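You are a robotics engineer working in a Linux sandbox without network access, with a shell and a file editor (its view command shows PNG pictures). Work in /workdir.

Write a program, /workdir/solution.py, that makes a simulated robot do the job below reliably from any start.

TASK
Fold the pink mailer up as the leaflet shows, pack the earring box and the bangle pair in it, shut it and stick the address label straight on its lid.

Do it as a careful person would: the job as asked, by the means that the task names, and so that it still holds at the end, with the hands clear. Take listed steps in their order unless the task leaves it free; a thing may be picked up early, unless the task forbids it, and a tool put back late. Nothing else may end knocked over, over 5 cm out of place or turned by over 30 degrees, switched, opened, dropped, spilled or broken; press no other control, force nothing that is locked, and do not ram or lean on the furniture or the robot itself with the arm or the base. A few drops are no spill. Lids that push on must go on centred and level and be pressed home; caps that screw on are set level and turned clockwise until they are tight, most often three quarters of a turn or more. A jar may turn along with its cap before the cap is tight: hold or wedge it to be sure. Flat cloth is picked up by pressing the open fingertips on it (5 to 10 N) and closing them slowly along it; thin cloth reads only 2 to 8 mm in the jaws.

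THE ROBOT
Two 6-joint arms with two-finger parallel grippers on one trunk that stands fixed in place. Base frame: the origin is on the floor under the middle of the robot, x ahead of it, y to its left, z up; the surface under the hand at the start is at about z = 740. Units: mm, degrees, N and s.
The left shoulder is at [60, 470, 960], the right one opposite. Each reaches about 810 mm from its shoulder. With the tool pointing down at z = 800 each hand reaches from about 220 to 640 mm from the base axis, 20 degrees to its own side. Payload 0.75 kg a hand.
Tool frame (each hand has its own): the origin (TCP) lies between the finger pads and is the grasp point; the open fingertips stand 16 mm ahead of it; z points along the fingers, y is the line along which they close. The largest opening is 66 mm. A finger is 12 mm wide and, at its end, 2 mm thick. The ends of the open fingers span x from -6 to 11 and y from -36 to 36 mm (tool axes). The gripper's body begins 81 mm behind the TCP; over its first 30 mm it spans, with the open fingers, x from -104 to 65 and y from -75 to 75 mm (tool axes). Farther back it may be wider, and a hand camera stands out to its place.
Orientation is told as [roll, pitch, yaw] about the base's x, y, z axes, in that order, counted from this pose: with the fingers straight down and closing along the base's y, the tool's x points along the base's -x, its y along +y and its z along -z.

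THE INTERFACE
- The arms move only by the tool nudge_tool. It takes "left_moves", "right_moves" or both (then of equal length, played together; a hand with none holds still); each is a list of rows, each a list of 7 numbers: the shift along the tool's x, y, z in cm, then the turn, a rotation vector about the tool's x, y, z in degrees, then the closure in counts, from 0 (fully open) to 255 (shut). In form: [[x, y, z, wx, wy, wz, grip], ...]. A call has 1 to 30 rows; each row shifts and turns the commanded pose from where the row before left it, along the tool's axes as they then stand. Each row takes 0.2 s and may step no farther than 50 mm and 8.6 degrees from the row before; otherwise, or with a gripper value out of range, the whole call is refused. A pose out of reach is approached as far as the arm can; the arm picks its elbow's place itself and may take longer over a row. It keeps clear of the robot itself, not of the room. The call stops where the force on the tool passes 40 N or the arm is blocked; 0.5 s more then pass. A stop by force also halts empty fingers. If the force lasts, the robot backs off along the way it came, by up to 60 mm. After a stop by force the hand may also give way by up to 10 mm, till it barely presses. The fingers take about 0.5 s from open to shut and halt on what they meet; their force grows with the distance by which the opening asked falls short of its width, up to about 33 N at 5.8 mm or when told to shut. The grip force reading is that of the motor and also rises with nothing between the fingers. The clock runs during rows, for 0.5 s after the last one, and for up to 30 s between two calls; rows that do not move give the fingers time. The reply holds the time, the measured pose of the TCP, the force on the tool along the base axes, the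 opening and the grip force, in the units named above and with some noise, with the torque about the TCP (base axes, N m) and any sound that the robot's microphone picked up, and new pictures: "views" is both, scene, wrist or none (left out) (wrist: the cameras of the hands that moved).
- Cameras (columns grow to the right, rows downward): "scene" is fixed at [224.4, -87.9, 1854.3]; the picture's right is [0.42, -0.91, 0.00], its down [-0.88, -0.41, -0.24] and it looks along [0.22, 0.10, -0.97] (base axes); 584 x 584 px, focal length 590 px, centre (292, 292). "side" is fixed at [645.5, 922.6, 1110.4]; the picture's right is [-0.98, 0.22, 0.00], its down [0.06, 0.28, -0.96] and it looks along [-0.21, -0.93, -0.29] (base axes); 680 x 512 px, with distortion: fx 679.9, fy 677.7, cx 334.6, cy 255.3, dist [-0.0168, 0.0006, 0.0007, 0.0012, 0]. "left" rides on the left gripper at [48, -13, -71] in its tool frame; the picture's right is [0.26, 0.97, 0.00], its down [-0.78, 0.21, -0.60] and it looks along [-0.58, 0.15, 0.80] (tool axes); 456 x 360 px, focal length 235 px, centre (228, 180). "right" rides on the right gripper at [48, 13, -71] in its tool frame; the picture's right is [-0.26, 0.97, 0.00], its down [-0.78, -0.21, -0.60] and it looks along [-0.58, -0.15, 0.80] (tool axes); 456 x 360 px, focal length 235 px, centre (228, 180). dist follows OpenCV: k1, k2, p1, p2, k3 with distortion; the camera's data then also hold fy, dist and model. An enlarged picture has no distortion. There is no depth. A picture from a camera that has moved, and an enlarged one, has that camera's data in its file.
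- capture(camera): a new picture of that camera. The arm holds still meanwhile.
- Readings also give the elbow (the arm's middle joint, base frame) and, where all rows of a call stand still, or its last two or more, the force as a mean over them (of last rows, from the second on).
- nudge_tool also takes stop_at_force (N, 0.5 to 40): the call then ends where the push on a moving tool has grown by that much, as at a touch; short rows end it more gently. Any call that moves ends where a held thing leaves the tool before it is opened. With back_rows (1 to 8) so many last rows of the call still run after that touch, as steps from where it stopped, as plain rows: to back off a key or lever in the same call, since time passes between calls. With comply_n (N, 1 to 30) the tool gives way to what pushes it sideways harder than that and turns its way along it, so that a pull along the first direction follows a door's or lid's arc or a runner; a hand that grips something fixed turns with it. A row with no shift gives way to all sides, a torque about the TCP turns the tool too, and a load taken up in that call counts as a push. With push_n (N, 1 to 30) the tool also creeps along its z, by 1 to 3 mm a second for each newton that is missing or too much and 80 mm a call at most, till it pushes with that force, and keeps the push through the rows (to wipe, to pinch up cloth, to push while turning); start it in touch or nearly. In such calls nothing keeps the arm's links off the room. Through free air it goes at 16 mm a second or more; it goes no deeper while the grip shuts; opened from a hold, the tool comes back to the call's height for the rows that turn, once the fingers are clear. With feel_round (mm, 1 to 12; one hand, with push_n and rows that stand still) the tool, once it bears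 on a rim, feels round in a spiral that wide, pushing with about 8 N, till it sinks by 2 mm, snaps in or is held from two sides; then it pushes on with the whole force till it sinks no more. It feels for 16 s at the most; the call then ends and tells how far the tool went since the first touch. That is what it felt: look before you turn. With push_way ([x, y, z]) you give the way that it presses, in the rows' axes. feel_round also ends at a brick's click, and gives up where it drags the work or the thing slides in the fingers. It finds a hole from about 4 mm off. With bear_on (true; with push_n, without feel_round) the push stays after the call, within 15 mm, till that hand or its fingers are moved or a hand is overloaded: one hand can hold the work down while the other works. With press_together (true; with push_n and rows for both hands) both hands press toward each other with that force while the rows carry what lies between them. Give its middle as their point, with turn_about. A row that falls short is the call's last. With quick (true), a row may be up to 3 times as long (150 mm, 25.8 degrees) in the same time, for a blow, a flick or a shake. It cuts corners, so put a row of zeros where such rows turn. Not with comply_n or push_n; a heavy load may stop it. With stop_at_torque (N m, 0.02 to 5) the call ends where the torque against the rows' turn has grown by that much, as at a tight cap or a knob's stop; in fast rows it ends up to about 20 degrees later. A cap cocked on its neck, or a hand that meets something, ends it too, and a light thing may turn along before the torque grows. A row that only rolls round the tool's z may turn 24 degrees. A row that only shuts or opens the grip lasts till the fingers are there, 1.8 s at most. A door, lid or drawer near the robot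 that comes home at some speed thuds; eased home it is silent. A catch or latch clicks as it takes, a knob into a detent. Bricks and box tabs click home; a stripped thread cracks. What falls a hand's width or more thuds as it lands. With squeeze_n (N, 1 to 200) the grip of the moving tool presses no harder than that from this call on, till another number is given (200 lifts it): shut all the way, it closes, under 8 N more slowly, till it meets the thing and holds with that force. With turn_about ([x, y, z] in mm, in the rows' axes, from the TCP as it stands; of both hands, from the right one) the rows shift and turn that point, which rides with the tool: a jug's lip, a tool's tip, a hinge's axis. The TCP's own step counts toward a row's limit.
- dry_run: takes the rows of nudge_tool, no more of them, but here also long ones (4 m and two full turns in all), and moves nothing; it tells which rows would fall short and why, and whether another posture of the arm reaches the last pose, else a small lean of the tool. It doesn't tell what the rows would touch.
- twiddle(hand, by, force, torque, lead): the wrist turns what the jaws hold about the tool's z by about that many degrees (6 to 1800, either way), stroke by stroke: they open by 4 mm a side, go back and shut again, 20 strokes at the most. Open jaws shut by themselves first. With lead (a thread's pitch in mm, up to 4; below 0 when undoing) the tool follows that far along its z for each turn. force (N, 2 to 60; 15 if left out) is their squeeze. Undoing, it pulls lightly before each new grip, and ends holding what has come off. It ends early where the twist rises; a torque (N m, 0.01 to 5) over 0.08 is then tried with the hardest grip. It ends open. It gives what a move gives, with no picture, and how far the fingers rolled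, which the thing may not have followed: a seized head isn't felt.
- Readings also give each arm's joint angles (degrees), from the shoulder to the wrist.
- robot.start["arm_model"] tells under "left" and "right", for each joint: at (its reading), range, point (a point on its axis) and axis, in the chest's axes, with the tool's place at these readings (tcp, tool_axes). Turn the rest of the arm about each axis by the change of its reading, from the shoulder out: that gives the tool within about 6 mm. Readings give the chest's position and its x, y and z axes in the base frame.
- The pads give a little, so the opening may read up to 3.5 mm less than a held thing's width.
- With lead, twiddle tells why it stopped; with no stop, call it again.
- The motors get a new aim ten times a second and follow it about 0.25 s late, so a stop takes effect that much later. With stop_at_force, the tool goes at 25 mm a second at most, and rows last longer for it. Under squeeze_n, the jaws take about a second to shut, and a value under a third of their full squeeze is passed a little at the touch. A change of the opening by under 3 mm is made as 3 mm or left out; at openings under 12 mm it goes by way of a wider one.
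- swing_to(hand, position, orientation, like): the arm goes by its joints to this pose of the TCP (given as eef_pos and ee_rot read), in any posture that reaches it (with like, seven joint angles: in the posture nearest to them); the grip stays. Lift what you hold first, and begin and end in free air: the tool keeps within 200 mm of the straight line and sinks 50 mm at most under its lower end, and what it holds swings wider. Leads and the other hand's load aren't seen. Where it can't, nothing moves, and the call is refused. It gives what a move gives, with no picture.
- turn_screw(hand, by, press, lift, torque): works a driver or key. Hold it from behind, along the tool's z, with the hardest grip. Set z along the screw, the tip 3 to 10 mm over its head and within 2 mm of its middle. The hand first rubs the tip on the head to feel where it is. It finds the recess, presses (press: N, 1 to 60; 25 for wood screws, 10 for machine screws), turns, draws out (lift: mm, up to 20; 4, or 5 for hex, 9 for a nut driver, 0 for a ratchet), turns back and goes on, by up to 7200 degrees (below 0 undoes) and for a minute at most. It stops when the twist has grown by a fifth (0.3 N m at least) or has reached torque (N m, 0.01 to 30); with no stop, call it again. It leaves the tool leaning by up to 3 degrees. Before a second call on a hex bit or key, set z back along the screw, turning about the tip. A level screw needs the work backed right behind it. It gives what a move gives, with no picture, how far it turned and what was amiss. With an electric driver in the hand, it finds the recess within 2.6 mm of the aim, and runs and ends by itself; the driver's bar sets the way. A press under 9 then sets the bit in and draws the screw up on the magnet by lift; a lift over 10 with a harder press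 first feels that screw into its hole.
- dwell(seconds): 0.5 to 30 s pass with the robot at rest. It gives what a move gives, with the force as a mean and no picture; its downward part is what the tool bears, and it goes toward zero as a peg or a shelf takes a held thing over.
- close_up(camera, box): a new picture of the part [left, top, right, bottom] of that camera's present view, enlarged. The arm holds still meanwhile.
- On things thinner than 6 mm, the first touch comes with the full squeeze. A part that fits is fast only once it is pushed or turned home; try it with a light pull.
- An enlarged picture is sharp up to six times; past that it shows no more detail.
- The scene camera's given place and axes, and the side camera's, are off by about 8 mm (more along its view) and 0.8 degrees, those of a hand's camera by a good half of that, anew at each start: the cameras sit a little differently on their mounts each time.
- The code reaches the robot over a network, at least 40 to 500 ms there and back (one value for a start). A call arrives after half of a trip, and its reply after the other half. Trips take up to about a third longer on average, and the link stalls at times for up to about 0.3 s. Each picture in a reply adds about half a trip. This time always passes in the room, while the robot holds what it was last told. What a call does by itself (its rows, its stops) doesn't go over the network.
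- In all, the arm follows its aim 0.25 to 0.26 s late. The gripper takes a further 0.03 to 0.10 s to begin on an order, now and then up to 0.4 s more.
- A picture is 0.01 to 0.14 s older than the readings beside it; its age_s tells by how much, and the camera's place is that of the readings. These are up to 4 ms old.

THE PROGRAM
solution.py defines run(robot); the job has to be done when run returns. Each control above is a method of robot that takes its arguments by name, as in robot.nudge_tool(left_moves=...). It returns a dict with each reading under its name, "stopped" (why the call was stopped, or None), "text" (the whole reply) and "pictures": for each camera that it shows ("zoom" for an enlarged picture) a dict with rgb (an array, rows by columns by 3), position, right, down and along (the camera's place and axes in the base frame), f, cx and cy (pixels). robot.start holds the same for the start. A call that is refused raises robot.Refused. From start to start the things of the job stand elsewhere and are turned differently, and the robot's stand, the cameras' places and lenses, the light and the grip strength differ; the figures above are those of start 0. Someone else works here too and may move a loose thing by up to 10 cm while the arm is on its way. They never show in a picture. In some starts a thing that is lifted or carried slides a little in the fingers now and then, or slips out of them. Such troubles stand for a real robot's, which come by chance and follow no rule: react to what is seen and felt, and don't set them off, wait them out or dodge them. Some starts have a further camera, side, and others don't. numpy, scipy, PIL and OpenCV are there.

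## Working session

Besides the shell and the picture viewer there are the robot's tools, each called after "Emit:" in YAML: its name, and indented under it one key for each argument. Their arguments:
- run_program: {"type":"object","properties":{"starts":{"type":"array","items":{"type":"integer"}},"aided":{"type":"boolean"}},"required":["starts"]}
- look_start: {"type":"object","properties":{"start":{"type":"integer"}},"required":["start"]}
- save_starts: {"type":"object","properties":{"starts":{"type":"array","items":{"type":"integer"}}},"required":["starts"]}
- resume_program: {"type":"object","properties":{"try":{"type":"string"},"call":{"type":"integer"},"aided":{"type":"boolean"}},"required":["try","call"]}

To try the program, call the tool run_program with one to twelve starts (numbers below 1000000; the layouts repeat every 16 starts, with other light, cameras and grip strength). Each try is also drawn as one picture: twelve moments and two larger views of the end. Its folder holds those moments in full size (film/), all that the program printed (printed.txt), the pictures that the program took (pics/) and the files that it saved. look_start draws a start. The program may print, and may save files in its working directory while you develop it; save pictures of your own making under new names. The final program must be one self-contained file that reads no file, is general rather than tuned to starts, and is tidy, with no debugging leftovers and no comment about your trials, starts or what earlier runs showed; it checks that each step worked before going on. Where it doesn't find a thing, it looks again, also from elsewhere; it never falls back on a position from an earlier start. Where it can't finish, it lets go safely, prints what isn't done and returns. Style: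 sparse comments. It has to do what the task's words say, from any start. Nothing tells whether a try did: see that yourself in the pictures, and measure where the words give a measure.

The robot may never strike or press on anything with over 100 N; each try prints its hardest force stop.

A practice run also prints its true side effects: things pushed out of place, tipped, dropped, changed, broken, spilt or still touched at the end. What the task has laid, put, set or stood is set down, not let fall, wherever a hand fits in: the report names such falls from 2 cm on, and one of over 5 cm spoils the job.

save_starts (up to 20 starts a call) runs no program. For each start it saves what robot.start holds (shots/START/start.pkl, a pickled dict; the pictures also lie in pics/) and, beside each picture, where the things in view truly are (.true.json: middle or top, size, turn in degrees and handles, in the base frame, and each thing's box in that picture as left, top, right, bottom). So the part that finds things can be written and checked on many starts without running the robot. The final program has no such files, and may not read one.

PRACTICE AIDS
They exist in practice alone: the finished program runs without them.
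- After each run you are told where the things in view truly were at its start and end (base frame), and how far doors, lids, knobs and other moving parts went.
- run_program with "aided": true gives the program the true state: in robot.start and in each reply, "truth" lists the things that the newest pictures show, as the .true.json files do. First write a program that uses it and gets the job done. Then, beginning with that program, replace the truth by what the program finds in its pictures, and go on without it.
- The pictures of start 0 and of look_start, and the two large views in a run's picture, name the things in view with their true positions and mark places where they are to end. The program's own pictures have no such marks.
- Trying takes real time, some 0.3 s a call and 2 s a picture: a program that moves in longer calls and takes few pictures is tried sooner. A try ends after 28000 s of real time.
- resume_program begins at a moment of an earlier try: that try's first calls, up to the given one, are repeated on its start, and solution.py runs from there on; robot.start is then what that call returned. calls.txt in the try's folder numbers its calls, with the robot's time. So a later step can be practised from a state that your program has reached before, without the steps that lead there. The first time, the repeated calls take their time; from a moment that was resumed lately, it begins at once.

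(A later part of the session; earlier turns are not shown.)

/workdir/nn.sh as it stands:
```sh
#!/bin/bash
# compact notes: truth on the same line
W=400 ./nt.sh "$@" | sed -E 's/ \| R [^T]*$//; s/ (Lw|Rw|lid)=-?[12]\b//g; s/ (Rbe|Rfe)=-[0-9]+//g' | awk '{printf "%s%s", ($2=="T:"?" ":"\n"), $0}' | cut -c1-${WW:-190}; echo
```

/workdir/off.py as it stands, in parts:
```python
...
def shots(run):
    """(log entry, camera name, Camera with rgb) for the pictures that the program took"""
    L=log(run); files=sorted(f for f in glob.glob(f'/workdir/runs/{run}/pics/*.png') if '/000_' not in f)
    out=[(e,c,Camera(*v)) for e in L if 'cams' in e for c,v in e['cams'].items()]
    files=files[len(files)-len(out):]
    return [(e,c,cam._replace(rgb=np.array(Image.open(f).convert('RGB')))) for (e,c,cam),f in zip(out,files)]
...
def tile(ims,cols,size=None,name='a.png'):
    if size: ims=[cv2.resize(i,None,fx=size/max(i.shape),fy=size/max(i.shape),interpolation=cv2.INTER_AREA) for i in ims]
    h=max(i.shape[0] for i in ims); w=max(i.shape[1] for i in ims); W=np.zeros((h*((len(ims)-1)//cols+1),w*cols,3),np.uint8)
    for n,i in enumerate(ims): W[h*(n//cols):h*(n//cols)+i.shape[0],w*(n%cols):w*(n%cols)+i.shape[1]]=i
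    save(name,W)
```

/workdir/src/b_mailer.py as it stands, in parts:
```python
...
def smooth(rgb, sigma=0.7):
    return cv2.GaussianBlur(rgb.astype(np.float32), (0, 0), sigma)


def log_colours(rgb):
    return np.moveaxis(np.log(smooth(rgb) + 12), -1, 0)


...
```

```bash
cd /workdir && cat src/e_job.py src/z_main.py
```

```text
# ---------------------------------------------------------------- the job

PLATE = 178.0
GOODS = EARRING_BOX, BANGLES
HAND_OUTLINE = rim(np.array([(x, y, -97) for y, x in both_halves([(22, -116), (75, -38), (75, 38), (25, 65)])]), 10)[0]
LEANING = axes([0, sind(16), -cosd(16)], Y)

Grip = namedtuple("Grip", "point gap width turns x")
GRIPS = {EARRING_BOX.name: Grip(point=[0, 2, 5], gap=OPEN, width=49, turns=90, x=17),
         BANGLES.name: Grip(point=[28.3, 2, 8], gap=28, width=4, turns=15, x=-29.5)}


def holding(shape, place, gap):
    """The grip on one of the goods: the jaws along the place's x, and leaning away from an open lid behind it."""
    return Pose(place.at(GRIPS[shape.name].point), place.R @ LEANING, gap)


def pinching(label, gap):
    """The grip from the right on the label's near corner."""
    return Pose(label.at(PINCH), label.R @ axes(slope(14, 11), -Y), gap)


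def sighting(arm, blank):
    """Joint angles, with the hand turned in many ways, at which its camera sees the blank."""
    near = unit((arm.shoulder - blank.p) * [1, 1, 0])
    for roll, pitch, yaw, height in [(0, 0, 0, 160), (30, 0, 60, 130), (0, 0, 60, 150), (0, -25, 0, 140),
                                     (0, 0, -60, 150), (30, 0, -30, 130), (40, 0, 0, 110)]:
        R = Rotation.from_euler("xyz", [-arm.side * roll, pitch, -arm.side * yaw], degrees=True).as_matrix() @ DOWN
        gaze = R @ arm.mount[0][:, 2]
        for by in (0, 50, 100, 150):
            with suppress(Trouble):
                yield arm.joints(Pose(blank.at([0, 25, height]) - 0.45 * height * (gaze / -gaze[2] + Z) + by * near, R, OPEN))
                break


class Job:
    def __init__(self, rig):
        self.rig = rig
        self.left, self.right = self.hands = [Hand(self, arm) for arm in rig.arms]
        self.mailer = Mailer(BENCH, 0, SQUARE)
        self.places = {}
        self.board = self.feeder = None

    def steps(self):
        left, right = self.hands
        return [("find the things", self.survey),
                ("fold the back wall up", self.raise_wall, "back", 305),
                ("fold the front wall up", self.raise_wall, "front", BENCH),
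                ("lock the left side wall", self.fold_side, left, right),
                ("lock the right side wall", self.fold_side, right, left),
                ("pack the earring box", self.pack, EARRING_BOX),
                ("pack the bangle pair", self.pack, BANGLES),
                ("fold the lid's right wing", self.fold_right_wing),
                ("shut the lid", self.shut),
                ("lay the label on the lid", self.lay_label),
                ("press the label down", self.press_label)]

    def clear(self):
        for hand in self.hands:
            for _ in range(3):
                with suppress(Trouble):
                    hand.clear()
                    break

    def attempt(self, step, *arguments):
        """Do a step; after trouble, clear the hands and begin it again."""
        for tries_left in (2, 1, 0):
            try:
                return step(*arguments)
            except Trouble:
                note('TROUBLE', traceback.format_exc()[-700:])
                self.clear()
                if not tries_left:
                    raise

    # ---- looking

    def views(self, hand):
        """Pictures of the table on a hand's side, from ever other places."""
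        for x, y in ((280, 510), (230, 280), (430, 400)):
            hand.approach(Pose(np.array([x, y * hand.arm.side, 1020.0]), DOWN, OPEN))
            yield self.rig.overview()
            yield self.rig.look(hand.arm)

    def find(self, shape):
        hand, z = (self.right, FEEDER) if shape is LABEL else (self.left, BOARD)
        for camera in self.views(hand):
            place = find_shape(camera, shape, z)
            if place:
                self.places[shape.name] = place
                return place
        raise Trouble(f"the {shape.name} is not to be seen")

    def close_look(self, shape, place, reach):
        """A shape's place near the given one, by the enlarged scene picture; or None."""
        seen, share = locate_shape(self.rig.overview(place.at(rectangle(70, -70, 70))), shape, place, reach)
        note('close', shape.name, place.own(seen.p), f'{seen.yaw - place.yaw:.1f} s={share:.2f}'); truth_note(self, NCALL[0] - 1)
        return seen if share > 0.55 else None

    def look(self, spans=None, reach=12.0):
        """Find the mailer again, and how far these creases stand folded."""
        def zoom(mailer):
            lid = 290 if mailer.folds["back"] < 45 else 100
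            return self.rig.overview(mailer.at([(side * x, y, z) for side in (1, -1) for x, y, z in
                                                ((230, -130, 0), (230, 100, 0), (230, 60, 230), (100, lid, 0))]))

        mailer, share = locate_mailer(zoom(self.mailer), self.mailer, spans, reach)
        if share < 0.45:
            found = find_mailer(self.rig.overview(), self.mailer)
            if found and (norm(found.p - mailer.p) > 6 or abs(wrap(found.yaw - mailer.yaw)) > 4):
                mailer, share = max((mailer, share), locate_mailer(zoom(found), found, spans), key=lambda fit: fit[1])
        self.seen(mailer, spans, share)
        if share < 0.18:
            raise Trouble("the mailer is not to be seen")
        self.mailer = mailer
        return mailer.folds

    def survey(self):
        """Find the blank, calibrate the arms and cameras on it, and find what stands beside it."""
        rig = self.rig
        parked = {arm: arm.joints(Pose(np.array([280.0, 510 * arm.side, 1020]), DOWN, OPEN), UNTWISTED) for arm in rig.arms}
        for arm, q in parked.items():
            rig.swing(arm, q)
        scene = rig.overview()
        blank = find_mailer(scene, self.mailer) or next(filter(None, (
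            find_mailer(camera, self.mailer) for hand in self.hands for camera in self.views(hand))), None)
        if not blank:
            raise Trouble("the flat mailer is not to be seen")
        sights = []
        for arm in rig.arms:
            for q in sighting(arm, blank):
                rig.travel({arm: (q, OPEN)})
                camera, count = locate_hand_camera(rig.look(arm), blank)
                note('sight', count)
                if count > 60:
                    sights.append((arm, arm.q, camera))
            rig.travel({arm: (parked[arm], OPEN)})
        scene = rig.overview()
        later = find_mailer(scene, blank)
        if not later or norm(later.p - blank.p) > 8 or min(sum(seer is arm for seer, *_ in sights) for arm in rig.arms) < 3:
            raise Trouble("the hands' cameras did not see the blank lie still")
        self.mailer = calibrate(rig.arms, blank, sights)
        rig.scene = locate_camera(scene, self.mailer, (16, 12, 8, 5, 3, 2))[0]
        close = locate_camera(rig.overview(self.mailer.at(rectangle(230, -130, 290))), self.mailer, (4, 3, 2))[0]
        rig.scene = rig.scene._replace(R=close.R, p=close.p)
        box, bangles = (self.find(shape).p for shape in GOODS)
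        board = Place(*(box + bangles)[:2] / 2, atand(*(box - bangles)[1::-1]))
        self.board = board.at(rim(rectangle(100, -60, 60))[0])
        self.feeder = self.find(LABEL).at(rim(rectangle(60, -5, 110))[0])
        note('survey', [a.offset for a in rig.arms], [(k, v.p, round(v.yaw)) for k, v in self.places.items()]); self.look()

    # ---- folding

    def lane(self, x, wish, left, right):
        """The y nearest to the wish where the mailer, at x, has this much room on either side for a hand."""
        def room(points, wide, band):
            return np.where(abs(points[:, 0] - x) < band, wide, 140 if self.mailer.folds["back"] < 45 else 0)

        goods = np.array([self.places[shape.name].p for shape in GOODS if not self.packed(shape)]).reshape(-1, 3)
        low = (self.feeder[:, 1] + room(self.feeder, right, right / 3)).max()
        high = np.r_[self.board[:, 1] - room(self.board, left, 65), goods[:, 1] - room(goods, left + 70, 160)].min()
        return np.clip(wish, low, high) if low < high else (low + high) / 2

    def stands_at(self, y):
        return abs(self.mailer.x - BENCH) < 15 and abs(self.mailer.y - y) < 12 and abs(self.mailer.yaw - SQUARE) < 5

    def set_square(self, hand, y, spans):
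        if not self.stands_at(y):
            hand.hold_front()
            hand.slide(y)
            hand.let_go()
            self.look(spans)

    def drag(self, x, y):
        """Slide the blank square to the robot, to this place, under two fingertips."""
        for count in range(5):
            old = self.mailer
            by = np.array([x - old.x, y - old.y, wrap(SQUARE - old.yaw)])
            if (abs(by) < np.array([8, 8, 3]) * (1 + count / 6)).all():
                return
            by *= min(1, 40 / max(abs(by[2]), 1))
            out, back = (75, np.clip(370 - (old.x + x) / 2, -20, 90)) if old.folds["back"] < 45 else (160, 0)

            def tips(share, z, force=0):
                place = old.moved(share * by)
                poses = {self.rig.left: Pose(place.at([-out, back, z]), axes([0, -cosd(58), -sind(58)], -X), 0),
                         self.rig.right: Pose(place.at([out, back, z]), axes([0, cosd(85), -sind(85)], Y), 0)}
                return {arm: arm.pressing(pose, -force * Z) if force else pose for arm, pose in poses.items()}

            self.rig.travel({hand.arm: (hand.prepare([tips(0, 70)[hand.arm]]), 0) for hand in self.hands})
            self.rig.move(tips(0, 8), step=12)
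            self.rig.move(tips(0, 3, 4), step=3)
            way = [tips(share, 3, 4) for share in (0.25, 0.5, 0.75, 1)]
            self.rig.move({arm: [poses[arm] for poses in way] for arm in self.rig.arms}, step=8)
            for _ in range(2):
                self.rig.move({arm: shifted(arm.goal, (pose.p - arm.here.p) * [1, 1, 0]) for arm, pose in tips(1, 3).items()})
            self.mailer = old.moved(by)
            self.rig.move({arm: shifted(arm.here, 50 * Z)._replace(gap=0) for arm in self.rig.arms}, step=14)
            self.rig.travel({hand.arm: (hand.aside(hand.arm.q_goal), 0) for hand in self.hands})
            self.look(reach=30)
        raise Trouble("the blank does not slide into place")

    def fold(self, crease, move, least, expected, spans):
        """Repeat a move till the crease is seen to stay folded by at least this angle."""
        for _ in range(3):
            if self.mailer.folds[crease] < least:
                before = self.mailer
                move()
                self.mailer = self.mailer.folded({crease: expected})
                self.look(spans)
                if norm(self.mailer.p - before.p) > 25:
                    raise Trouble("the mailer has shifted")
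        if self.mailer.folds[crease] < least:
            raise Trouble("a crease does not stay folded")

    def raise_wall(self, name, x):
        spans = {name: (0, 125)}
        if self.look(spans)[name] < 30:
            self.drag(x, self.lane(x, -20, 242, 234))
        self.right.hold_flap()
        self.fold(name, lambda: self.left.raise_wall(name), 84, 88, spans)
        self.right.leave()

    def fold_ears(self, hand):
        ears = {1: ("back ear", hand.s), -1: ("front ear", hand.s)}
        for _ in range(8):
            folds = self.look({"back": (60, 100)} | dict.fromkeys(ears.values(), (-30, 130)))
            end = next((end for end, ear in ears.items() if folds[ear] < 74), None)
            if folds["back"] < 82:
                hand.nudge_back_wall()
                self.mailer = self.mailer.folded({"back": 87})
            elif end:
                hand.fold_ear(end)
                self.mailer = self.mailer.folded({ears[end]: 90})
            else:
                return
            hand.withdraw(0)
        raise Trouble("the ears do not stay folded in")

    def fold_side(self, hand, holder):
        def flap(outer, top, inner):
            return {("outer", hand.s): outer, ("top", hand.s): top, ("inner", hand.s): inner}

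        loosened = self.mailer.folds["outer", hand.s] > 0
        self.look(flap((20, 95), (45, 90), (0, 100)) if loosened else {})
        holder.hold_front()
        if not loosened:
            holder.slide(self.lane(BENCH, -20, 242, 234) if hand is self.left else self.lane(BENCH, 20, 110, 318))
            self.fold_ears(hand)
            self.mark("ears" + hand.arm.name[0])
            hand.lift_side()
            self.mailer = self.mailer.folded(flap(30, 50, 20))
        if self.mailer.y * hand.s > 95:
            hand.withdraw(0)
            holder.slide(80 * hand.s)
            self.look()
        self.mark("lifted" + hand.arm.name[0])
        self.mailer = self.mailer.folded(flap(55, 55, 50))
        if not hand.roll_side():
            raise Trouble("the side wall's tab does not click home")
        self.mailer = self.mailer.folded(flap(90, 80, 100) | dict.fromkeys(
            ["back", "front", ("back ear", hand.s), ("front ear", hand.s)], 89.5))
        holder.let_go()

    # ---- packing

    def packed(self, shape):
        return self.mailer.folds["front"] > 45 and (abs(self.mailer.own(self.places[shape.name].p)[:2]) < [55, 32]).all()

    def best_grip(self, shape):
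        """The thing's place, turned to that of its like sides by which the left hand takes it most easily."""
        arm, place, grip = self.left.arm, self.places[shape.name], GRIPS[shape.name]
        last = arm.joints(holding(shape, self.mailer, 0), UNTWISTED)
        lid = self.mailer.at(np.linspace((-126, 55, 0), (126, 55, 0), 26))
        others = [self.places[other.name].p for other in GOODS if other is not shape]

        def cost(turned):
            pose = holding(shape, turned, 0)
            try:
                joints = [arm.joints(behind(pose, back), UNTWISTED) for back in (0, 65)]
            except Trouble:
                return np.inf
            room = cdist([pose.p + side * grip.gap / 2 * pose.R[:, 1] for side in (1, -1)], others).min()
            body = np.vstack([behind(pose, back).p + HAND_OUTLINE @ pose.R.T for back in (0, 65)])
            return (abs(joints[0] - last)[5] + 20 * max(12 - min(map(arm.slack, joints)), 0) + 10 * max(55 - room, 0)
                    + 10 * max(30 + PLATE - body[:, 0].min(), 0) + 10 * max(30 - cdist(body[:, :2], lid[:, :2]).min(), 0))

        return min((Place(place.x, place.y, place.yaw + more, place.z) for more in range(0, 360, grip.turns)), key=cost)

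    def take(self, shape):
        """Close in on one of the goods and grip it if it is seen to lie where it was; tells whether it is held."""
        hand, arm, grip = self.left, self.left.arm, GRIPS[shape.name]
        expected = self.best_grip(shape)
        hand.approach(behind(holding(shape, expected, OPEN), 65), holding(shape, self.mailer, 0))
        place = find_shape(self.rig.look(arm), shape, BOARD - 5, 10)
        note('seen', shape.name, place and (place.p - expected.p, round(wrap(place.yaw - expected.yaw, 90)), round(place.z)), TRUTH.get(shape.name, {}).get('centre'))
        self.places[shape.name] = place or self.find(shape)
        if not place or norm((place.p - expected.p)[:2]) > 14:
            return False
        pose = holding(shape, self.best_grip(shape), grip.gap)
        hand.move(behind(pose, 28), 10)
        self.rig.settle(arm)
        hand.move(pose)
        if arm.miss[2] < 5:
            hand.move(pose._replace(gap=0), rest=7, squeeze_n=20)
            self.peek("gripped", ("left",))
            if abs(arm.width - grip.width) < 3.5:
                return True
        hand.move([pose, behind(pose, 65)], 10, squeeze_n=200)
        return False

    def put(self, shape):
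        """Carry what the left hand holds into the mailer, set it down and look where it lies."""
        hand, arm, grip = self.left, self.left.arm, GRIPS[shape.name]
        down = holding(shape, Place(*self.mailer.at([grip.x, 6, 0])[:2], self.mailer.yaw, TABLE + CARD), 0)
        high = shifted(down, self.mailer.R @ [0, -8, 88])
        lifted = arm.goal._replace(p=np.r_[arm.goal.p[:2], high.p[2]])
        out = max(self.mailer.own(lifted.p)[0] + 270, 0) * self.mailer.R[:, 0]
        route = [arm.goal, lifted, shifted(lifted, -out), shifted(high, -270 * self.mailer.R[:, 0]), high]
        hand.way_back = route[-2::-1]
        hand.move(route[1:], 12)
        if arm.width > grip.width - 2.5:
            hand.move(shifted(down, 14 * Z), 8)
        if arm.width > grip.width - 2.5:
            self.rig.settle(arm)
            hand.move(shifted(down, -1.5 * Z), 3)
            self.peek("down", ("left",))
            if arm.miss[2] > 12:
                raise Trouble(f"the {shape.name} does not go down into the mailer")
            loose = shifted(down, self.mailer.R @ [-4 * (shape is BANGLES), 0, 0])._replace(gap=grip.width + 9)
            hand.move(loose, 3, rest=2, squeeze_n=200)
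            hand.move([shifted(loose, 30 * Z), shifted(loose, 65 * Z)], 8)
        hand.way_back = []
        hand.move(high._replace(gap=OPEN), 8, squeeze_n=200)
        self.look_in(shape)

    def look_in(self, shape):
        """With the left hand over the mailer, see where one of the goods lies."""
        place = find_shape(self.rig.look(self.left.arm), shape, TABLE + CARD)
        note('lies', shape.name, place and (self.mailer.own(place.p), round(wrap(place.yaw - self.mailer.yaw, 90))), self.mailer.own(TRUTH.get(shape.name, {}).get('centre', [0, 0, 0]))); truth_note(self, NCALL[0] - 1)
        if place:
            self.places[shape.name] = place
        else:
            self.left.leave()
            self.find(shape)

    def push_aside(self, shape):
        """Push the earring box to the mailer's right end."""
        def tips(x, z, gap=0):
            return Pose(self.mailer.at([max(x - 33, -46), np.clip(y, -8, 10), z]), self.mailer.R @ LEANING, gap)

        x, y, _ = self.mailer.own(self.places[shape.name].p)
        self.left.approach(tips(x - 9, 95))
        self.left.move(tips(x - 9, 9), 10)
        self.left.move(tips(38, 9), 3)
        self.left.move([tips(30, 9), tips(30, 70), tips(45, 95, OPEN)], 10)
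        self.look_in(shape)

    def pack(self, shape):
        spans = {"lid": (-20, 40)}
        self.look(spans)
        for _ in range(6):
            if not self.packed(shape):
                self.left.leave()
                self.set_square(self.right, max(self.lane(BENCH, self.mailer.y, 170, 135), -38), spans)
                if self.take(shape):
                    self.put(shape)
            elif shape is EARRING_BOX and self.mailer.own(self.places[shape.name].p)[0] < 32:
                self.push_aside(shape)
            else:
                return self.left.leave()
        raise Trouble(f"the {shape.name} is not in the mailer")

    # ---- shutting and labelling

    def fold_right_wing(self):
        spans = {"lid": (-20, 60), ("wing", 1): (-10, 130)}
        self.look(spans)
        self.set_square(self.left, self.lane(BENCH, np.clip(self.mailer.y, 10, 90), 100, 350), spans)
        self.left.hold_side()
        self.fold(("wing", 1), self.right.fold_wing, 85, 92, spans)
        self.left.let_go()

    def shut(self):
        spans = {"lid": (-20, 100), "tuck": (-10, 110), ("wing", -1): (-10, 130)}
        if self.look(spans)["wing", -1] < 30:
            self.set_square(self.left, np.clip(self.mailer.y, 0, 170), spans)
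        self.right.hold_side()
        if self.mailer.folds["lid"] < 60:
            self.fold("tuck", self.left.crease_tuck, 35, 58, spans)
            self.mark("tuck")
            self.fold(("wing", -1), self.left.fold_wing, 85, 92, spans)
            self.mark("wing")
        self.fold("lid", self.left.tuck_in, 76, 90, {name: spans[name] for name in ("lid", "tuck")})
        self.mailer = self.mailer.folded({"lid": 91, "tuck": 89})
        self.right.let_go()

    def on_lid(self, z):
        """The label's place on the lid, at this height over the table."""
        return Place(*self.mailer.at([22, 0, 0])[:2], self.mailer.yaw, TABLE + z)

    def dab(self, x, y, gap, down=85):
        """The left hand's poses for pressing on this point of the label's place."""
        tips = self.left.pose(self.mailer.own(self.on_lid(64).at([x, y, 1])) * [-1, 1, 1], slope(down), Y, gap)
        return [shifted(tips, 8 * Z), tips, self.left.pressing(tips, -7 * Z)]

    def take_label(self):
        """Pinch the label where it overhangs its feeder, and draw it off."""
        hand, place = self.right, self.find(LABEL)
        hand.approach(shifted(behind(pinching(place, 26), 45), 65 * Z), pinching(place, 0), pinching(self.on_lid(80), 0))
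        hand.move(behind(pinching(place, 26), 40), 10)
        place = self.close_look(LABEL, place, 10)
        if not place:
            raise Trouble("the label is not where it was")
        hand.move(behind(pinching(place, 26), 20))
        self.rig.settle(hand.arm)
        hand.move(pinching(place, 26))
        self.rig.settle(hand.arm)
        hand.move(pinching(place, 0), 3, rest=3)
        self.peek("pinched", (place,))
        hand.way_back = [shifted(pinching(place, 0), 70 * Z), pinching(place, 0)]
        hand.move(shifted(pinching(place, 0), place.R @ [0, -12, 3]), 2)
        hand.move(shifted(pinching(place, 0), place.R @ [0, -30, 30]), 3)
        return place

    def lay_label(self):
        """Hold the label straight over the lid, tack its far end down and slip the fingers off it."""
        hand, arm = self.right, self.right.arm
        self.look()
        feeder = self.take_label()
        hand.move([shifted(arm.goal, 45 * Z), pinching(self.on_lid(150), 0)], 12)
        if self.close_look(LABEL, feeder, 10):
            hand.way_back = []
            raise Trouble("the label stays on its feeder")
        self.look()
        aim = goal = Place(*self.on_lid(0).at([-1, 3, 0])[:2], self.mailer.yaw + 1, TABLE + 98)
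        for _ in range(4):
            hand.move(pinching(aim, 0), 8)
            self.rig.settle(arm)
            seen = self.close_look(HELD_LABEL, goal, 10) or self.close_look(HELD_LABEL, goal, 20)
            if not seen or norm(seen.p - goal.p) < 2.5 and abs(seen.yaw - goal.yaw) < 1:
                break
            aim = Place(*(aim.p + goal.p - seen.p)[:2], aim.yaw + goal.yaw - seen.yaw, aim.z)
        low = shifted(pinching(aim, 0), -14 * Z)
        above, *touch = self.dab(-4, 24, 0, 72)
        self.left.approach(shifted(above, 70 * Z))
        self.rig.move({arm: low, self.left.arm: shifted(above, 10 * Z)}, step=10)
        low = shifted(low, self.mailer.R @ [0, 2, -3])
        self.rig.move({arm: low, self.left.arm: touch}, step=3, rest=3)
        hand.way_back = []
        self.peek("tacked", ("right",))
        loose = shifted(low._replace(gap=14), 6 * Z)
        hand.move(loose, 3, rest=2)
        hand.move(behind(loose, 25), 2)
        hand.withdraw(30)
        self.left.withdraw(60)

    def press_label(self):
        for gap in (34, 0):
            self.look()
            dabs = [self.dab(0, y, gap) for y in (14, 0, -14, -28, 28)]
            self.left.approach(shifted(dabs[0][0], 50 * Z))
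            for above, *touch in dabs:
                self.left.move([above, *touch, touch[-1], touch[-1], above], 5)
            self.left.withdraw(60)
        self.look()
        seen = self.close_look(LABEL, self.on_lid(64), 12)
        self.peek("end", (self.on_lid(64),))
        if not seen or abs(seen.yaw - self.mailer.yaw) > 5:
            raise Trouble("the label is not seen to lie straight on the lid")


def run(robot):
    job = Job(Rig(robot))
    steps = job.steps()
    for k, (_, *step) in enumerate(steps):
        try:
            job.attempt(*step)
        except Trouble as trouble:
            print(f"Stopped, because {trouble}. Not done: {'; '.join(name for name, *_ in steps[k:])}.")
            return
    print("The mailer is folded, packed, shut and labelled.")
```

```bash
cd /workdir && cat off.py t25.py q.sh; cat t14.py; ls runs | tail -20
```

```text
import glob,json
exec(''.join(open(f).read() for f in sorted(glob.glob('/workdir/src/[a-y]_*.py')))+open('/workdir/dev.py').read())
from PIL import Image
def state(run,name='end'):
    ROBOT[0]=object()
    return _U(open(f'/workdir/runs/{run}/state_{name}.pkl','rb')).load()[1]
def log(run): return pickle.load(open(f'/workdir/runs/{run}/log.pkl','rb'))
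def shots(run):
    """(log entry, camera name, Camera with rgb) for the pictures that the program took"""
    L=log(run); files=sorted(f for f in glob.glob(f'/workdir/runs/{run}/pics/*.png') if '/000_' not in f)
    out=[(e,c,Camera(*v)) for e in L if 'cams' in e for c,v in e['cams'].items()]
    files=files[len(files)-len(out):]
    return [(e,c,cam._replace(rgb=np.array(Image.open(f).convert('RGB')))) for (e,c,cam),f in zip(out,files)]
def save(name,rgb): Image.fromarray(np.uint8(np.clip(np.nan_to_num(rgb),0,255))).save(name)
KEY={'front wall':'front','back wall':'back','lid':'lid','tuck flap':'tuck'}
for _n,_s in (('left',-1),('right',1)):
    for _a,_b in [('outer wall','outer'),('wall top','top'),('inner wall','inner'),('front ear','front ear'),('back ear','back ear'),('lid wing','wing')]: KEY[f'{_n} {_a}']=(_b,_s)
def true_folds(e): return {KEY[t['name'][12:]]:t['now'] for t in e['reply'].get('truth') or [] if t['name'][12:] in KEY and 'now' in t}
def true_thing(e,name): return next((t for t in e['reply'].get('truth') or [] if t['name']==name),None)
def nm(k): return {'front':'F','back':'B'}.get(k,k) if isinstance(k,str) else ('R' if k[1]>0 else 'L')+''.join(w[0] for w in k[0].split())
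def draw(cam,m,fit=(),k=1):
    im=cv2.resize(cam.rgb,None,fx=k,fy=k); sh=m.showing(cam.p); px=cam.project(m.edges(cam.p)[0])*k
    for i in np.flatnonzero(sh): cv2.circle(im,tuple(np.int32((px[i]-.5)*8)),10,(0,255,0) if i in fit else (0,0,255),-1,cv2.LINE_AA,3)
    return im
def tile(ims,cols,size=None,name='a.png'):
    if size: ims=[cv2.resize(i,None,fx=size/max(i.shape),fy=size/max(i.shape),interpolation=cv2.INTER_AREA) for i in ims]
    h=max(i.shape[0] for i in ims); w=max(i.shape[1] for i in ims); W=np.zeros((h*((len(ims)-1)//cols+1),w*cols,3),np.uint8)
    for n,i in enumerate(ims): W[h*(n//cols):h*(n//cols)+i.shape[0],w*(n%cols):w*(n%cols)+i.shape[1]]=i
    save(name,W)
from off import *
run=sys.argv[1]; S=shots(run); ims=[]
for spec in sys.argv[2:]:
    n,st=spec.split(':'); n=int(n)
    e,c,cam=[s for s in S if s[0]['n']<=n and s[1]=='zoom'][-1]
    job=state(run,st); m=job.mailer
    import re
    l=[x for x in open(f'runs/{run}/notes.txt') if x.startswith(f'{n} look')][0].split()
    m=Mailer(float(l[2]),float(l[3]),float(l[4]),m.folds|true_folds(e))
    m,s=locate_mailer(cam,m,{},4); 
    x,fit=fit_edges(lambda x:(cam,*m.moved(x).edges(cam.p)),pink_image(cam.rgb),lambda x:m.showing(cam.p),np.array([.1,.1,.1]),[2.5])
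    print(n,cam.rgb.shape,cam.p,round(s,2),len(fit),m.showing(cam.p).sum())
    ims.append(draw(cam,m,set(fit)))
tile(ims,2,620)
#!/bin/bash
# terse notes of a run
./nn.sh "$@" | grep -v -E '^[0-9]+ (pried|released|ear over|drawn|ironed|low|raised|slid|back|free|deep|top over|side pinched|wing |tuck |let go|pressed|off|end|pinched)|^ (return|self\.|q = |arm = |present|reply|r = |raise|move|experiment|note)|^$' | sed -E 's/ LABEL \[[^]]*\] / LABEL /; s/ z \[[0-9., ]*\] size.*//; s/ (Li|Ri|Lt|Rt)=(8[0-5]|9[4-9])//g; s/ B=(89|90|91)//g; s/\| \[.*$//; s/; the commanded pose.*//; s/ T: *$//' | cut -c1-${WW:-170}
from mock import *
import mock as M, off
SRC=''.join(open(f).read() for f in sorted(glob.glob('src/[a-y]_*.py'))).split(chr(10))
G=Job.__init__.__globals__
G['note']=G['truth_note']=lambda *a,**k: None
_rec=MockRig.rec
WHERE={}
def rec(self,k,v):
    if v<self.worst.get((self.phase,k),1e9):
        WHERE[self.phase,k]=[f'{f.name}:{SRC[f.lineno-1].strip()[:90] if f.filename.startswith(chr(60)) else 0}' for f in traceback.extract_stack() if f.name not in('rec','check','play','<module>','move','travel')][-2:]
    _rec(self,k,v)
MockRig.rec=rec
for n in (map(int,sys.argv[1:]) if sys.argv[1:] else range(16)):
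    job=mock(n); rig=job.rig; L,R=job.hands; ys=[]; T=LAY[n]
    for sh in (*GOODS,LABEL): t=T[sh.name]; job.places[sh.name]=Place(*t['centre'][:2],t['yaw'],t['foot_top_z'][0])
    rig.look=lambda arm: None; rig.overview=lambda *a: None
    G['find_shape']=lambda cam,sh,*a: job.places[sh.name]
    def look_in(sh,job=job):
        x=-29 if sh is BANGLES else 36 if job.packed(sh) else 17
        job.places[sh.name]=Place(*job.mailer.at([x,6,0])[:2],-90)
    job.look_in=look_in; cl=[0]
    def close_look(sh,p,r): cl[0]+=1; return None if cl[0]==2 else p
    job.close_look=close_look
    _take=job.take
    def take(sh):
        rig.skip|={'box' if sh is EARRING_BOX else 'bangle'}; rig.w=GRIPS[sh.name].width; s=set(rig.skip); rig.skip|={'board'}; r=_take(sh); return r
    job.take=take
    _chk=rig.check
    def check(qs,moving,job=job,rig=rig,_chk=_chk):
        _chk(qs,moving)
        if rig.phase in ('s5','s6') and rig.left in moving and job.mailer.own(rig.left.pose_at(*qs[rig.left]).p)[0]<-100:
            from scipy.spatial import cKDTree
            m=job.mailer.folded({'back':90}); P=hand_parts(rig.left,rig.left.pose_at(*qs[rig.left]))
            rig.rec('lid',cKDTree(m.edges(m.p+Z*999)[0][hanging_on(['lid'])]).query(np.vstack(list(P.values())))[0].min()-10)
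    rig.check=check
    try:
        for k,(name,f,*a) in list(enumerate(job.steps()))[1:]:
            rig.phase=f's{k}'
            if k==7: rig.skip-={'board'}; rig.w=1.9
            if k==9: rig.skip|={'label'}
            f(*a); ys.append(job.mailer.y)
    except Trouble as e: print('TROUBLE',rig.phase,e,[SRC[f.lineno-1].strip()[:90] for f in traceback.extract_tb(sys.exc_info()[2])[1:4]])
    l=T['address label']
    print(n,np.round(ys)[[i for i in (0,1,2,3,4,5,6) if i<len(ys)]],f't={rig.t:.0f} sw={rig.swings}',l['centre'],l['yaw'])
    for (ph,k),v in rig.worst.items():
        if v<(15 if k=='lid' else 4.4): print('   ',ph,k,round(v),WHERE[ph,k])
046_start0
046_start3
047_start0
047_start3
048_start0
049_start0
050_start0
051_start0
052_start0
053_start0
054_start0
055_start0
056_start0
056_start15
057_start15
057_start3
058_start30
058_start37
059_start30
059_start60
```

```bash
cd /workdir && grep look runs/059_start30/notes.txt | cut -c1-150 && cat runs/059_start30/states.txt | tr '\n' ';' && sed -n '/212/,+12p' runs/059_start30/notes.txt | head -40; cat mock.py
```

```text
56 look 236 -1 -96.9 s=0.68 T: | [0.4 0.1 1. ] -0 0
57 look 236 -1 -96.9 s=0.67 B=0 T: | [0.4 0. 1. ] -0 0
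68 look 304 -18 -89.7 s=0.72 T: | [-0.1 0.9 2. ] -0 0
92 look 303 -18 -89.7 s=0.49 B=87 T: B=87 Rbe=-11 Rfe=1 Rw=3 | [0.5 1.7 2. ] -0 0
96 look 303 -21 -90.0 s=0.42 F=1 T: Lbe=-13 Rbe=-11 Rw=3 | [0.5 0.6 2. ] 0 0
108 look 362 40 -89.5 s=0.39 T: Lbe=-13 Rw=3 | [-0.1 0.4 2. ] -1 0
131 look 371 39 -89.4 s=0.22 F=85 T: B=83 F=88 Rbe=-11 Rfe=-18 Rw=3 | [0.5 -2.6 2. ] -2 0
135 look 370 37 -89.7 s=0.19 T: Lbe=-13 Rfe=-18 Rw=3 | [0. -2.9 2. ] -1 0
142 look 368 39 -89.5 s=0.51 B=82 Lbe=-13 Lfe=-9 T: B=82 F=89 Lfe=-13 Rbe=-11 Rfe=-18 Rw=3 | [-0.1 1.6 2. ] -0 0
151 look 368 39 -89.7 s=0.58 B=76 Lbe=96 Lfe=-8 T: B=76 F=90 Lbe=95 Lfe=-13 Rbe=-11 Rfe=-18 Rw=3 | [0. 1.8 2. ] -0 0
158 look 368 39 -89.6 s=0.45 B=88 Lbe=96 Lfe=-8 T: B=87 F=90 Lbe=95 Lfe=-13 lid=2 Rbe=-11 Rfe=-18 Rw=3 | [0.2 1.6 2. ] -0 0
166 look 368 39 -89.7 s=0.46 B=88 Lbe=96 Lfe=98 T: B=87 F=90 Lbe=95 Lfe=96 lid=1 Rbe=-11 Rfe=-18 Rw=3 | [-0. 1.8 2. ] -0 0
199 look 369 40 -90.1 s=0.41 T: Lw=1 Lt=80 lid=1 Rbe=-11 Rfe=-18 Rw=3 | [-0.4 -0. 1. ] 0 0
210 look 359 123 -89.3 s=0.45 B=89 Rbe=-11 Rfe=0 T: B=89 F=90 Lbe=90 Lfe=90 Li=99 Lw=1 Lo=90 Lt=81 | [-1.5 1.7 2. ] -1 0
220 look 360 123 -89.3 s=0.42 T: Lw=1 Lt=81 Rbe=-11 Rw=3 | [-0.9 2.3 1. ] -1 0
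228 look 362 123 -89.1 s=0.41 B=90 Rbe=-10 Rfe=0 T: B=89 F=90 Lbe=90 Lfe=90 Li=99 Lw=1 Lo=90 Lt=81 | [-1.2 0.9 2. ] 0 0
238 look 362 124 -88.8 s=0.45 B=91 Rbe=90 Rfe=0 T: B=90 F=90 Lbe=90 Lfe=90 Li=99 Lw=1 Lo=90 Lt=81 Rbe=94 | [-1.4 1.3 2. ] -0 0
247 look 361 124 -88.7 s=0.46 B=90 Rbe=90 Rfe=90 T: B=90 F=90 Lbe=90 Lfe=90 Li=99 Lw=1 Lo=90 Lt=81 Rbe=94 | [-1.1 1.7 2. ] -0 0
275 look 361 82 -89.1 s=0.35 T: B=90 F=90 Lbe=90 Lfe=90 Li=98 Lw=1 Lo=90 Lt=81 Rbe=94 Ro=30 | [-1.4 2.5 2. ] 0 0
292 look 362 83 -88.6 s=0.35 lid=1 T: Lbe=90 Lfe=90 Li=98 Lw=1 Lo=90 Lt=81 Rw=3 | [-0.2 1. 1. ] -0 0
324 look 363 85 -89.6 s=0.35 lid=0 T: Lfe=90 Lw=1 Lo=90 Lt=81 Rbe=90 Ri=98 Rw=3 Ro=90 Rt=81 | [-0.4 1. 1. ] -0 0
345 look 363 83 -89.5 s=0.43 lid=0 Rw=4 T: Lfe=90 Lw=1 Lo=90 Lt=81 Rbe=90 Ri=98 Rw=3 Ro=90 Rt=81 | [-0.2 0.8 1. ] -0 0
359 look 361 155 -89.9 s=0.41 lid=0 Rw=4 T: B=90 Lbe=90 Lfe=90 Li=98 Lw=1 Lo=90 Lt=81 | [-0.5 1.4 1. ] -0 0
376 look 361 158 -90.8 s=0.38 lid=2 Rw=49 T: B=90 F=90 Lbe=90 Lfe=90 Li=98 Lw=-1 Lo=90 Lt=81 Rw=91 | [2.2 2.2 4. ] 1 2
386 look 362 158 -90.6 s=0.37 lid=2 Rw=92 T: B=90 F=90 Lbe=90 Lfe=90 Li=98 Lw=-1 Lo=90 Lt=82 Rw=97 | [1.6 1.5 3. ] 1 1
390 look 362 155 -90.2 s=0.40 lid=2 tuck=-2 Lw=-1 T: Lbe=90 Lw=-1 Lo=90 Lt=82 Rbe=90 Ri=98 Rw=96 Ro=90 Rt=81 | [-0.7 0.8 1. ] 0 0
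405 look 362 155 -91.1 s=0.39 lid=2 tuck=58 Lw=0 T: B=90 F=90 Li=98 Lt=82 lid=2 Rbe=90 Ri=98 Rw=96 Ro=90 Rt=81 tuck=59 | [-1.3 2. 2. ] 0 0
415 look 360 153 -90.8 s=0.28 lid=-0 tuck=56 Lw=98 T: B=90 F=90 Lw=92 Lt=82 Rbe=90 Ri=98 Rw=96 Ro=90 Rt=82 tuck=59 | [-2.7 3.6 2. ] 1 1
429 look 364 154 -90.4 s=0.32 lid=89 tuck=54 T: B=91 F=89 Lw=92 Lt=82 lid=92 Rbe=90 Ri=98 Rw=96 Ro=90 Rt=82 tuck=88 LABEL [398.0, -256.0, 815.0] [410.
433 look 365 154 -90.3 s=0.27 T: B=91 F=89 lid=92 Rbe=90 Ri=98 Rw=96 Ro=90 Rt=82 tuck=88 LABEL [398.0, -256.0, 815.0] [410.2 35.2 75. ] yaw -89.0 tilt
454 look 364 155 -90.6 s=0.19 T: B=91 F=89 Lw=92 Lt=82 lid=92 Rbe=90 Ri=98 Rw=96 Ro=90 Rt=82 tuck=88 LABEL [370.0, 127.0, 881.0] [27.5 5.9 141. ] yaw 
472 look 361 158 -90.1 s=0.27 T: B=91 Lbe=90 Lfe=90 Li=97 Lw=92 Lo=90 Lt=82 lid=92 Rt=82 tuck=88 LABEL [364.0, 137.0, 804.0] [21.5 3. 64. ] yaw -89.0 
482 look 362 158 -90.2 s=0.25 T: Lbe=90 Lfe=90 Li=97 Lw=92 Lo=90 Lt=82 lid=92 Rw=96 Rt=82 LABEL [364.0, 137.0, 804.0] [21.2 2.4 64. ] yaw -89.0 tilt 3
492 look 360 159 -90.3 s=0.25 T: Lbe=90 Lfe=90 Li=97 Lw=92 Lo=90 Lt=82 lid=92 Rw=96 Rt=82 LABEL [363.0, 137.0, 804.0] [21.9 2.6 64. ] yaw -89.0 tilt 3
s0 0;s1 56;s2 94;s3 133;earsl 166;liftedl 184;s4 197;earsr 247;liftedr 275;s5 289;s6 322;s7 342;s8 388;tuck 405;wing 415;s9 431;s10 470;end 493;212 TROUBLE (arm, *arm.forward(aim), aim)
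 ~~~~~~~~~~~^^^^^^^^^^^^^^^^^^^^^^^^^^^^^
 File "solution.py", line 293, in aim_at
 if not self.call("swing_to", hand=arm.name, position=p.tolist(), orientation=angles.tolist(),
   ~~~~~~~~~^^^^^^^^^^^^^^^^^^^^^^^^^^^^^^^^^^^^^^^^^^^^^^^^^^^^^^^^^^^^^^^^^^^^^^^^^^^^^
      like=np.insert(like, 2, 0).tolist())["stopped"]:
      ^^^^^^^^^^^^^^^^^^^^^^^^^^^^^^^^^^^^
 File "solution.py", line 1689, in _logged
 r = _call(self, name, **k)
 File "solution.py", line 282, in call
 raise Trouble(f"{name} was refused: {refusal}") from refusal
<run_path>.Trouble: swing_to was refused: it found no way there; nothing moved

"""kinematic dry run of the job's steps on all layouts"""
from lay import *
import sys
def rect(c,yaw,x0,x1,y0,y1): return Mailer(c[0],c[1],yaw).at([[x0,y0,0],[x1,y0,0],[x1,y1,0],[x0,y1,0]])
def boxes(T):
    b,g,l=T['earring box'],T['bangle pair'],T['address label']
    mid=(np.array(b['centre'])+g['centre'])/2
    return dict(board=(Mailer(mid[0],mid[1],g['yaw']),(-60,60,-100,100,11)),box=(Mailer(*b['centre'][:2],b['yaw']),(-25,25,-25,25,30)),
      bangle=(Mailer(*g['centre'][:2],g['yaw']),(-31,31,-31,31,32)),feeder=(Mailer(*l['centre'][:2],l['yaw']),(-60,60,-5,113,75)),label=(Mailer(*l['centre'][:2],l['yaw']),(-25,25,-35,35,76)))
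def corners(B): m,(x0,x1,y0,y1,_)=B; return m.at([[x0,y0,0],[x1,y0,0],[x1,y1,0],[x0,y1,0]])
class MockRig(Rig):
    def setup(self,T): self.B=boxes(T); self.worst={}; self.t=0; self.phase=''; self.trace=[]; self.skip=set(); return self
    def call(self,name,**k): self.t+=k.get('seconds',0.5); return {}
    def rec(self,k,v):
        if v<self.worst.get((self.phase,k),1e9): self.worst[self.phase,k]=v
    def check(self,qs,moving):
        poses={a:a.pose_at(*qs[a]) for a in self.arms}
        for k,v in clearance(None,poses).items(): self.rec(k,v-(10 if k=='hands' else 0))
        for a in moving:
            q=qs[a][0]; lim=np.minimum(q-a.LOW,a.HIGH-q); self.rec(f'{a.name} J{lim.argmin()+1}',lim.min()+7.5); self.rec(f'{a.name} sing',abs(q[4]))
            self.rec(f'{a.name} reach',(q[2]-11.3)/2)
            P=np.vstack(list(hand_parts(a,poses[a]).values()))
            for k,(m,(x0,x1,y0,y1,h)) in self.B.items():
                if k in self.skip: continue
                u=m.own(P); self.rec(f'{a.name} {k}',np.max([x0-u[:,0],u[:,0]-x1,y0-u[:,1],u[:,1]-y1,u[:,2]-h],0).min())
    def swing(self,arm,q):
        self.t+=4; self.swings=getattr(self,'swings',0)+1; g=arm.goal.gap
        arm.q=q; arm.restart(q,q,g)
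    def play(self,tracks,**o):
        self.heard+='click'; n=max(map(len,tracks.values())); self.t+=0.2*n+0.7*((n+29)//30)
        for i in list(range(0,n,2))+[n-1]:
            qs={a:tracks[a][min(i,len(tracks[a])-1)] if a in tracks else (a.q_goal,a.goal.gap) for a in self.arms}
            self.check(qs,tracks); self.trace.append((self.phase,{a.name:a.pose_at(*qs[a]) for a in tracks}))
        for a,tr in tracks.items():
            for (q0,_),(q1,_) in zip([(a.q_goal,0)]+tr,tr): self.rec(f'{a.name} jump',25-abs(q1-q0).max())
            a.q=a.q_goal=tr[-1][0]; a.goal=a.pose_at(*tr[-1]); a.width=max(tr[-1][1],getattr(self,"w",1.9))
def mock(n):
    S=pickle.load(open(f'shots/{n}/start.pkl','rb'))
    class R: start=S
    T=LAY[n]; rig=MockRig(R()).setup(T); job=Job(rig); m=T['pink mailer']; job.mailer=Mailer(*m['centre'][:2],m['yaw'])
    job.look=lambda *a,**k: job.mailer.folds; job.peek=job.mark=lambda *a,**k: None
    for a in rig.arms: rig.swing(a,a.joints(Pose(np.array([280.,510*a.side,1020]),DOWN,OPEN)))
    ring=lambda c: np.vstack([np.linspace(a,b,12) for a,b in zip(c,np.roll(c,-1,0))])
    job.feeder,job.board=ring(corners(rig.B['feeder'])),ring(corners(rig.B['board'])); job.goods=np.array([T[k]['centre'] for k in ('earring box','bangle pair')])
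    return job
def report(job,lim=12):
    out={}
    for (ph,k),v in job.rig.worst.items():
        if v<lim: out.setdefault(ph,[]).append(f'{k}={v:.0f}')
    return ' | '.join(f'{p}: '+', '.join(v).replace('left','L').replace('right','R') for p,v in out.items())
```

```bash
cd /workdir && cat > t26.py <<'EOF'
from off import *
def pick(run,n):
    S=shots(run); return [s for s in S if s[0]['n']<=n and s[1]=='zoom'][-1]
ims=[]
for run,n in (('059_start30',131),('059_start30',454),('058_start37',135)):
    e,c,cam=pick(run,n); rgb=cam.rgb
    r,g,b=log_colours(rgb)
    f=lambda im,k,o: np.dstack([np.clip(im*k+o,0,255)]*3).astype(np.uint8)
    ims+=[rgb,f(smooth(rgb)@np.float32([1,-2,1]),2.5,60),f(r+b-2*g,400,100),f(b-g,500,150)]
tile(ims,4,400)
EOF
python3 t26.py
```

```text
(no output)
```

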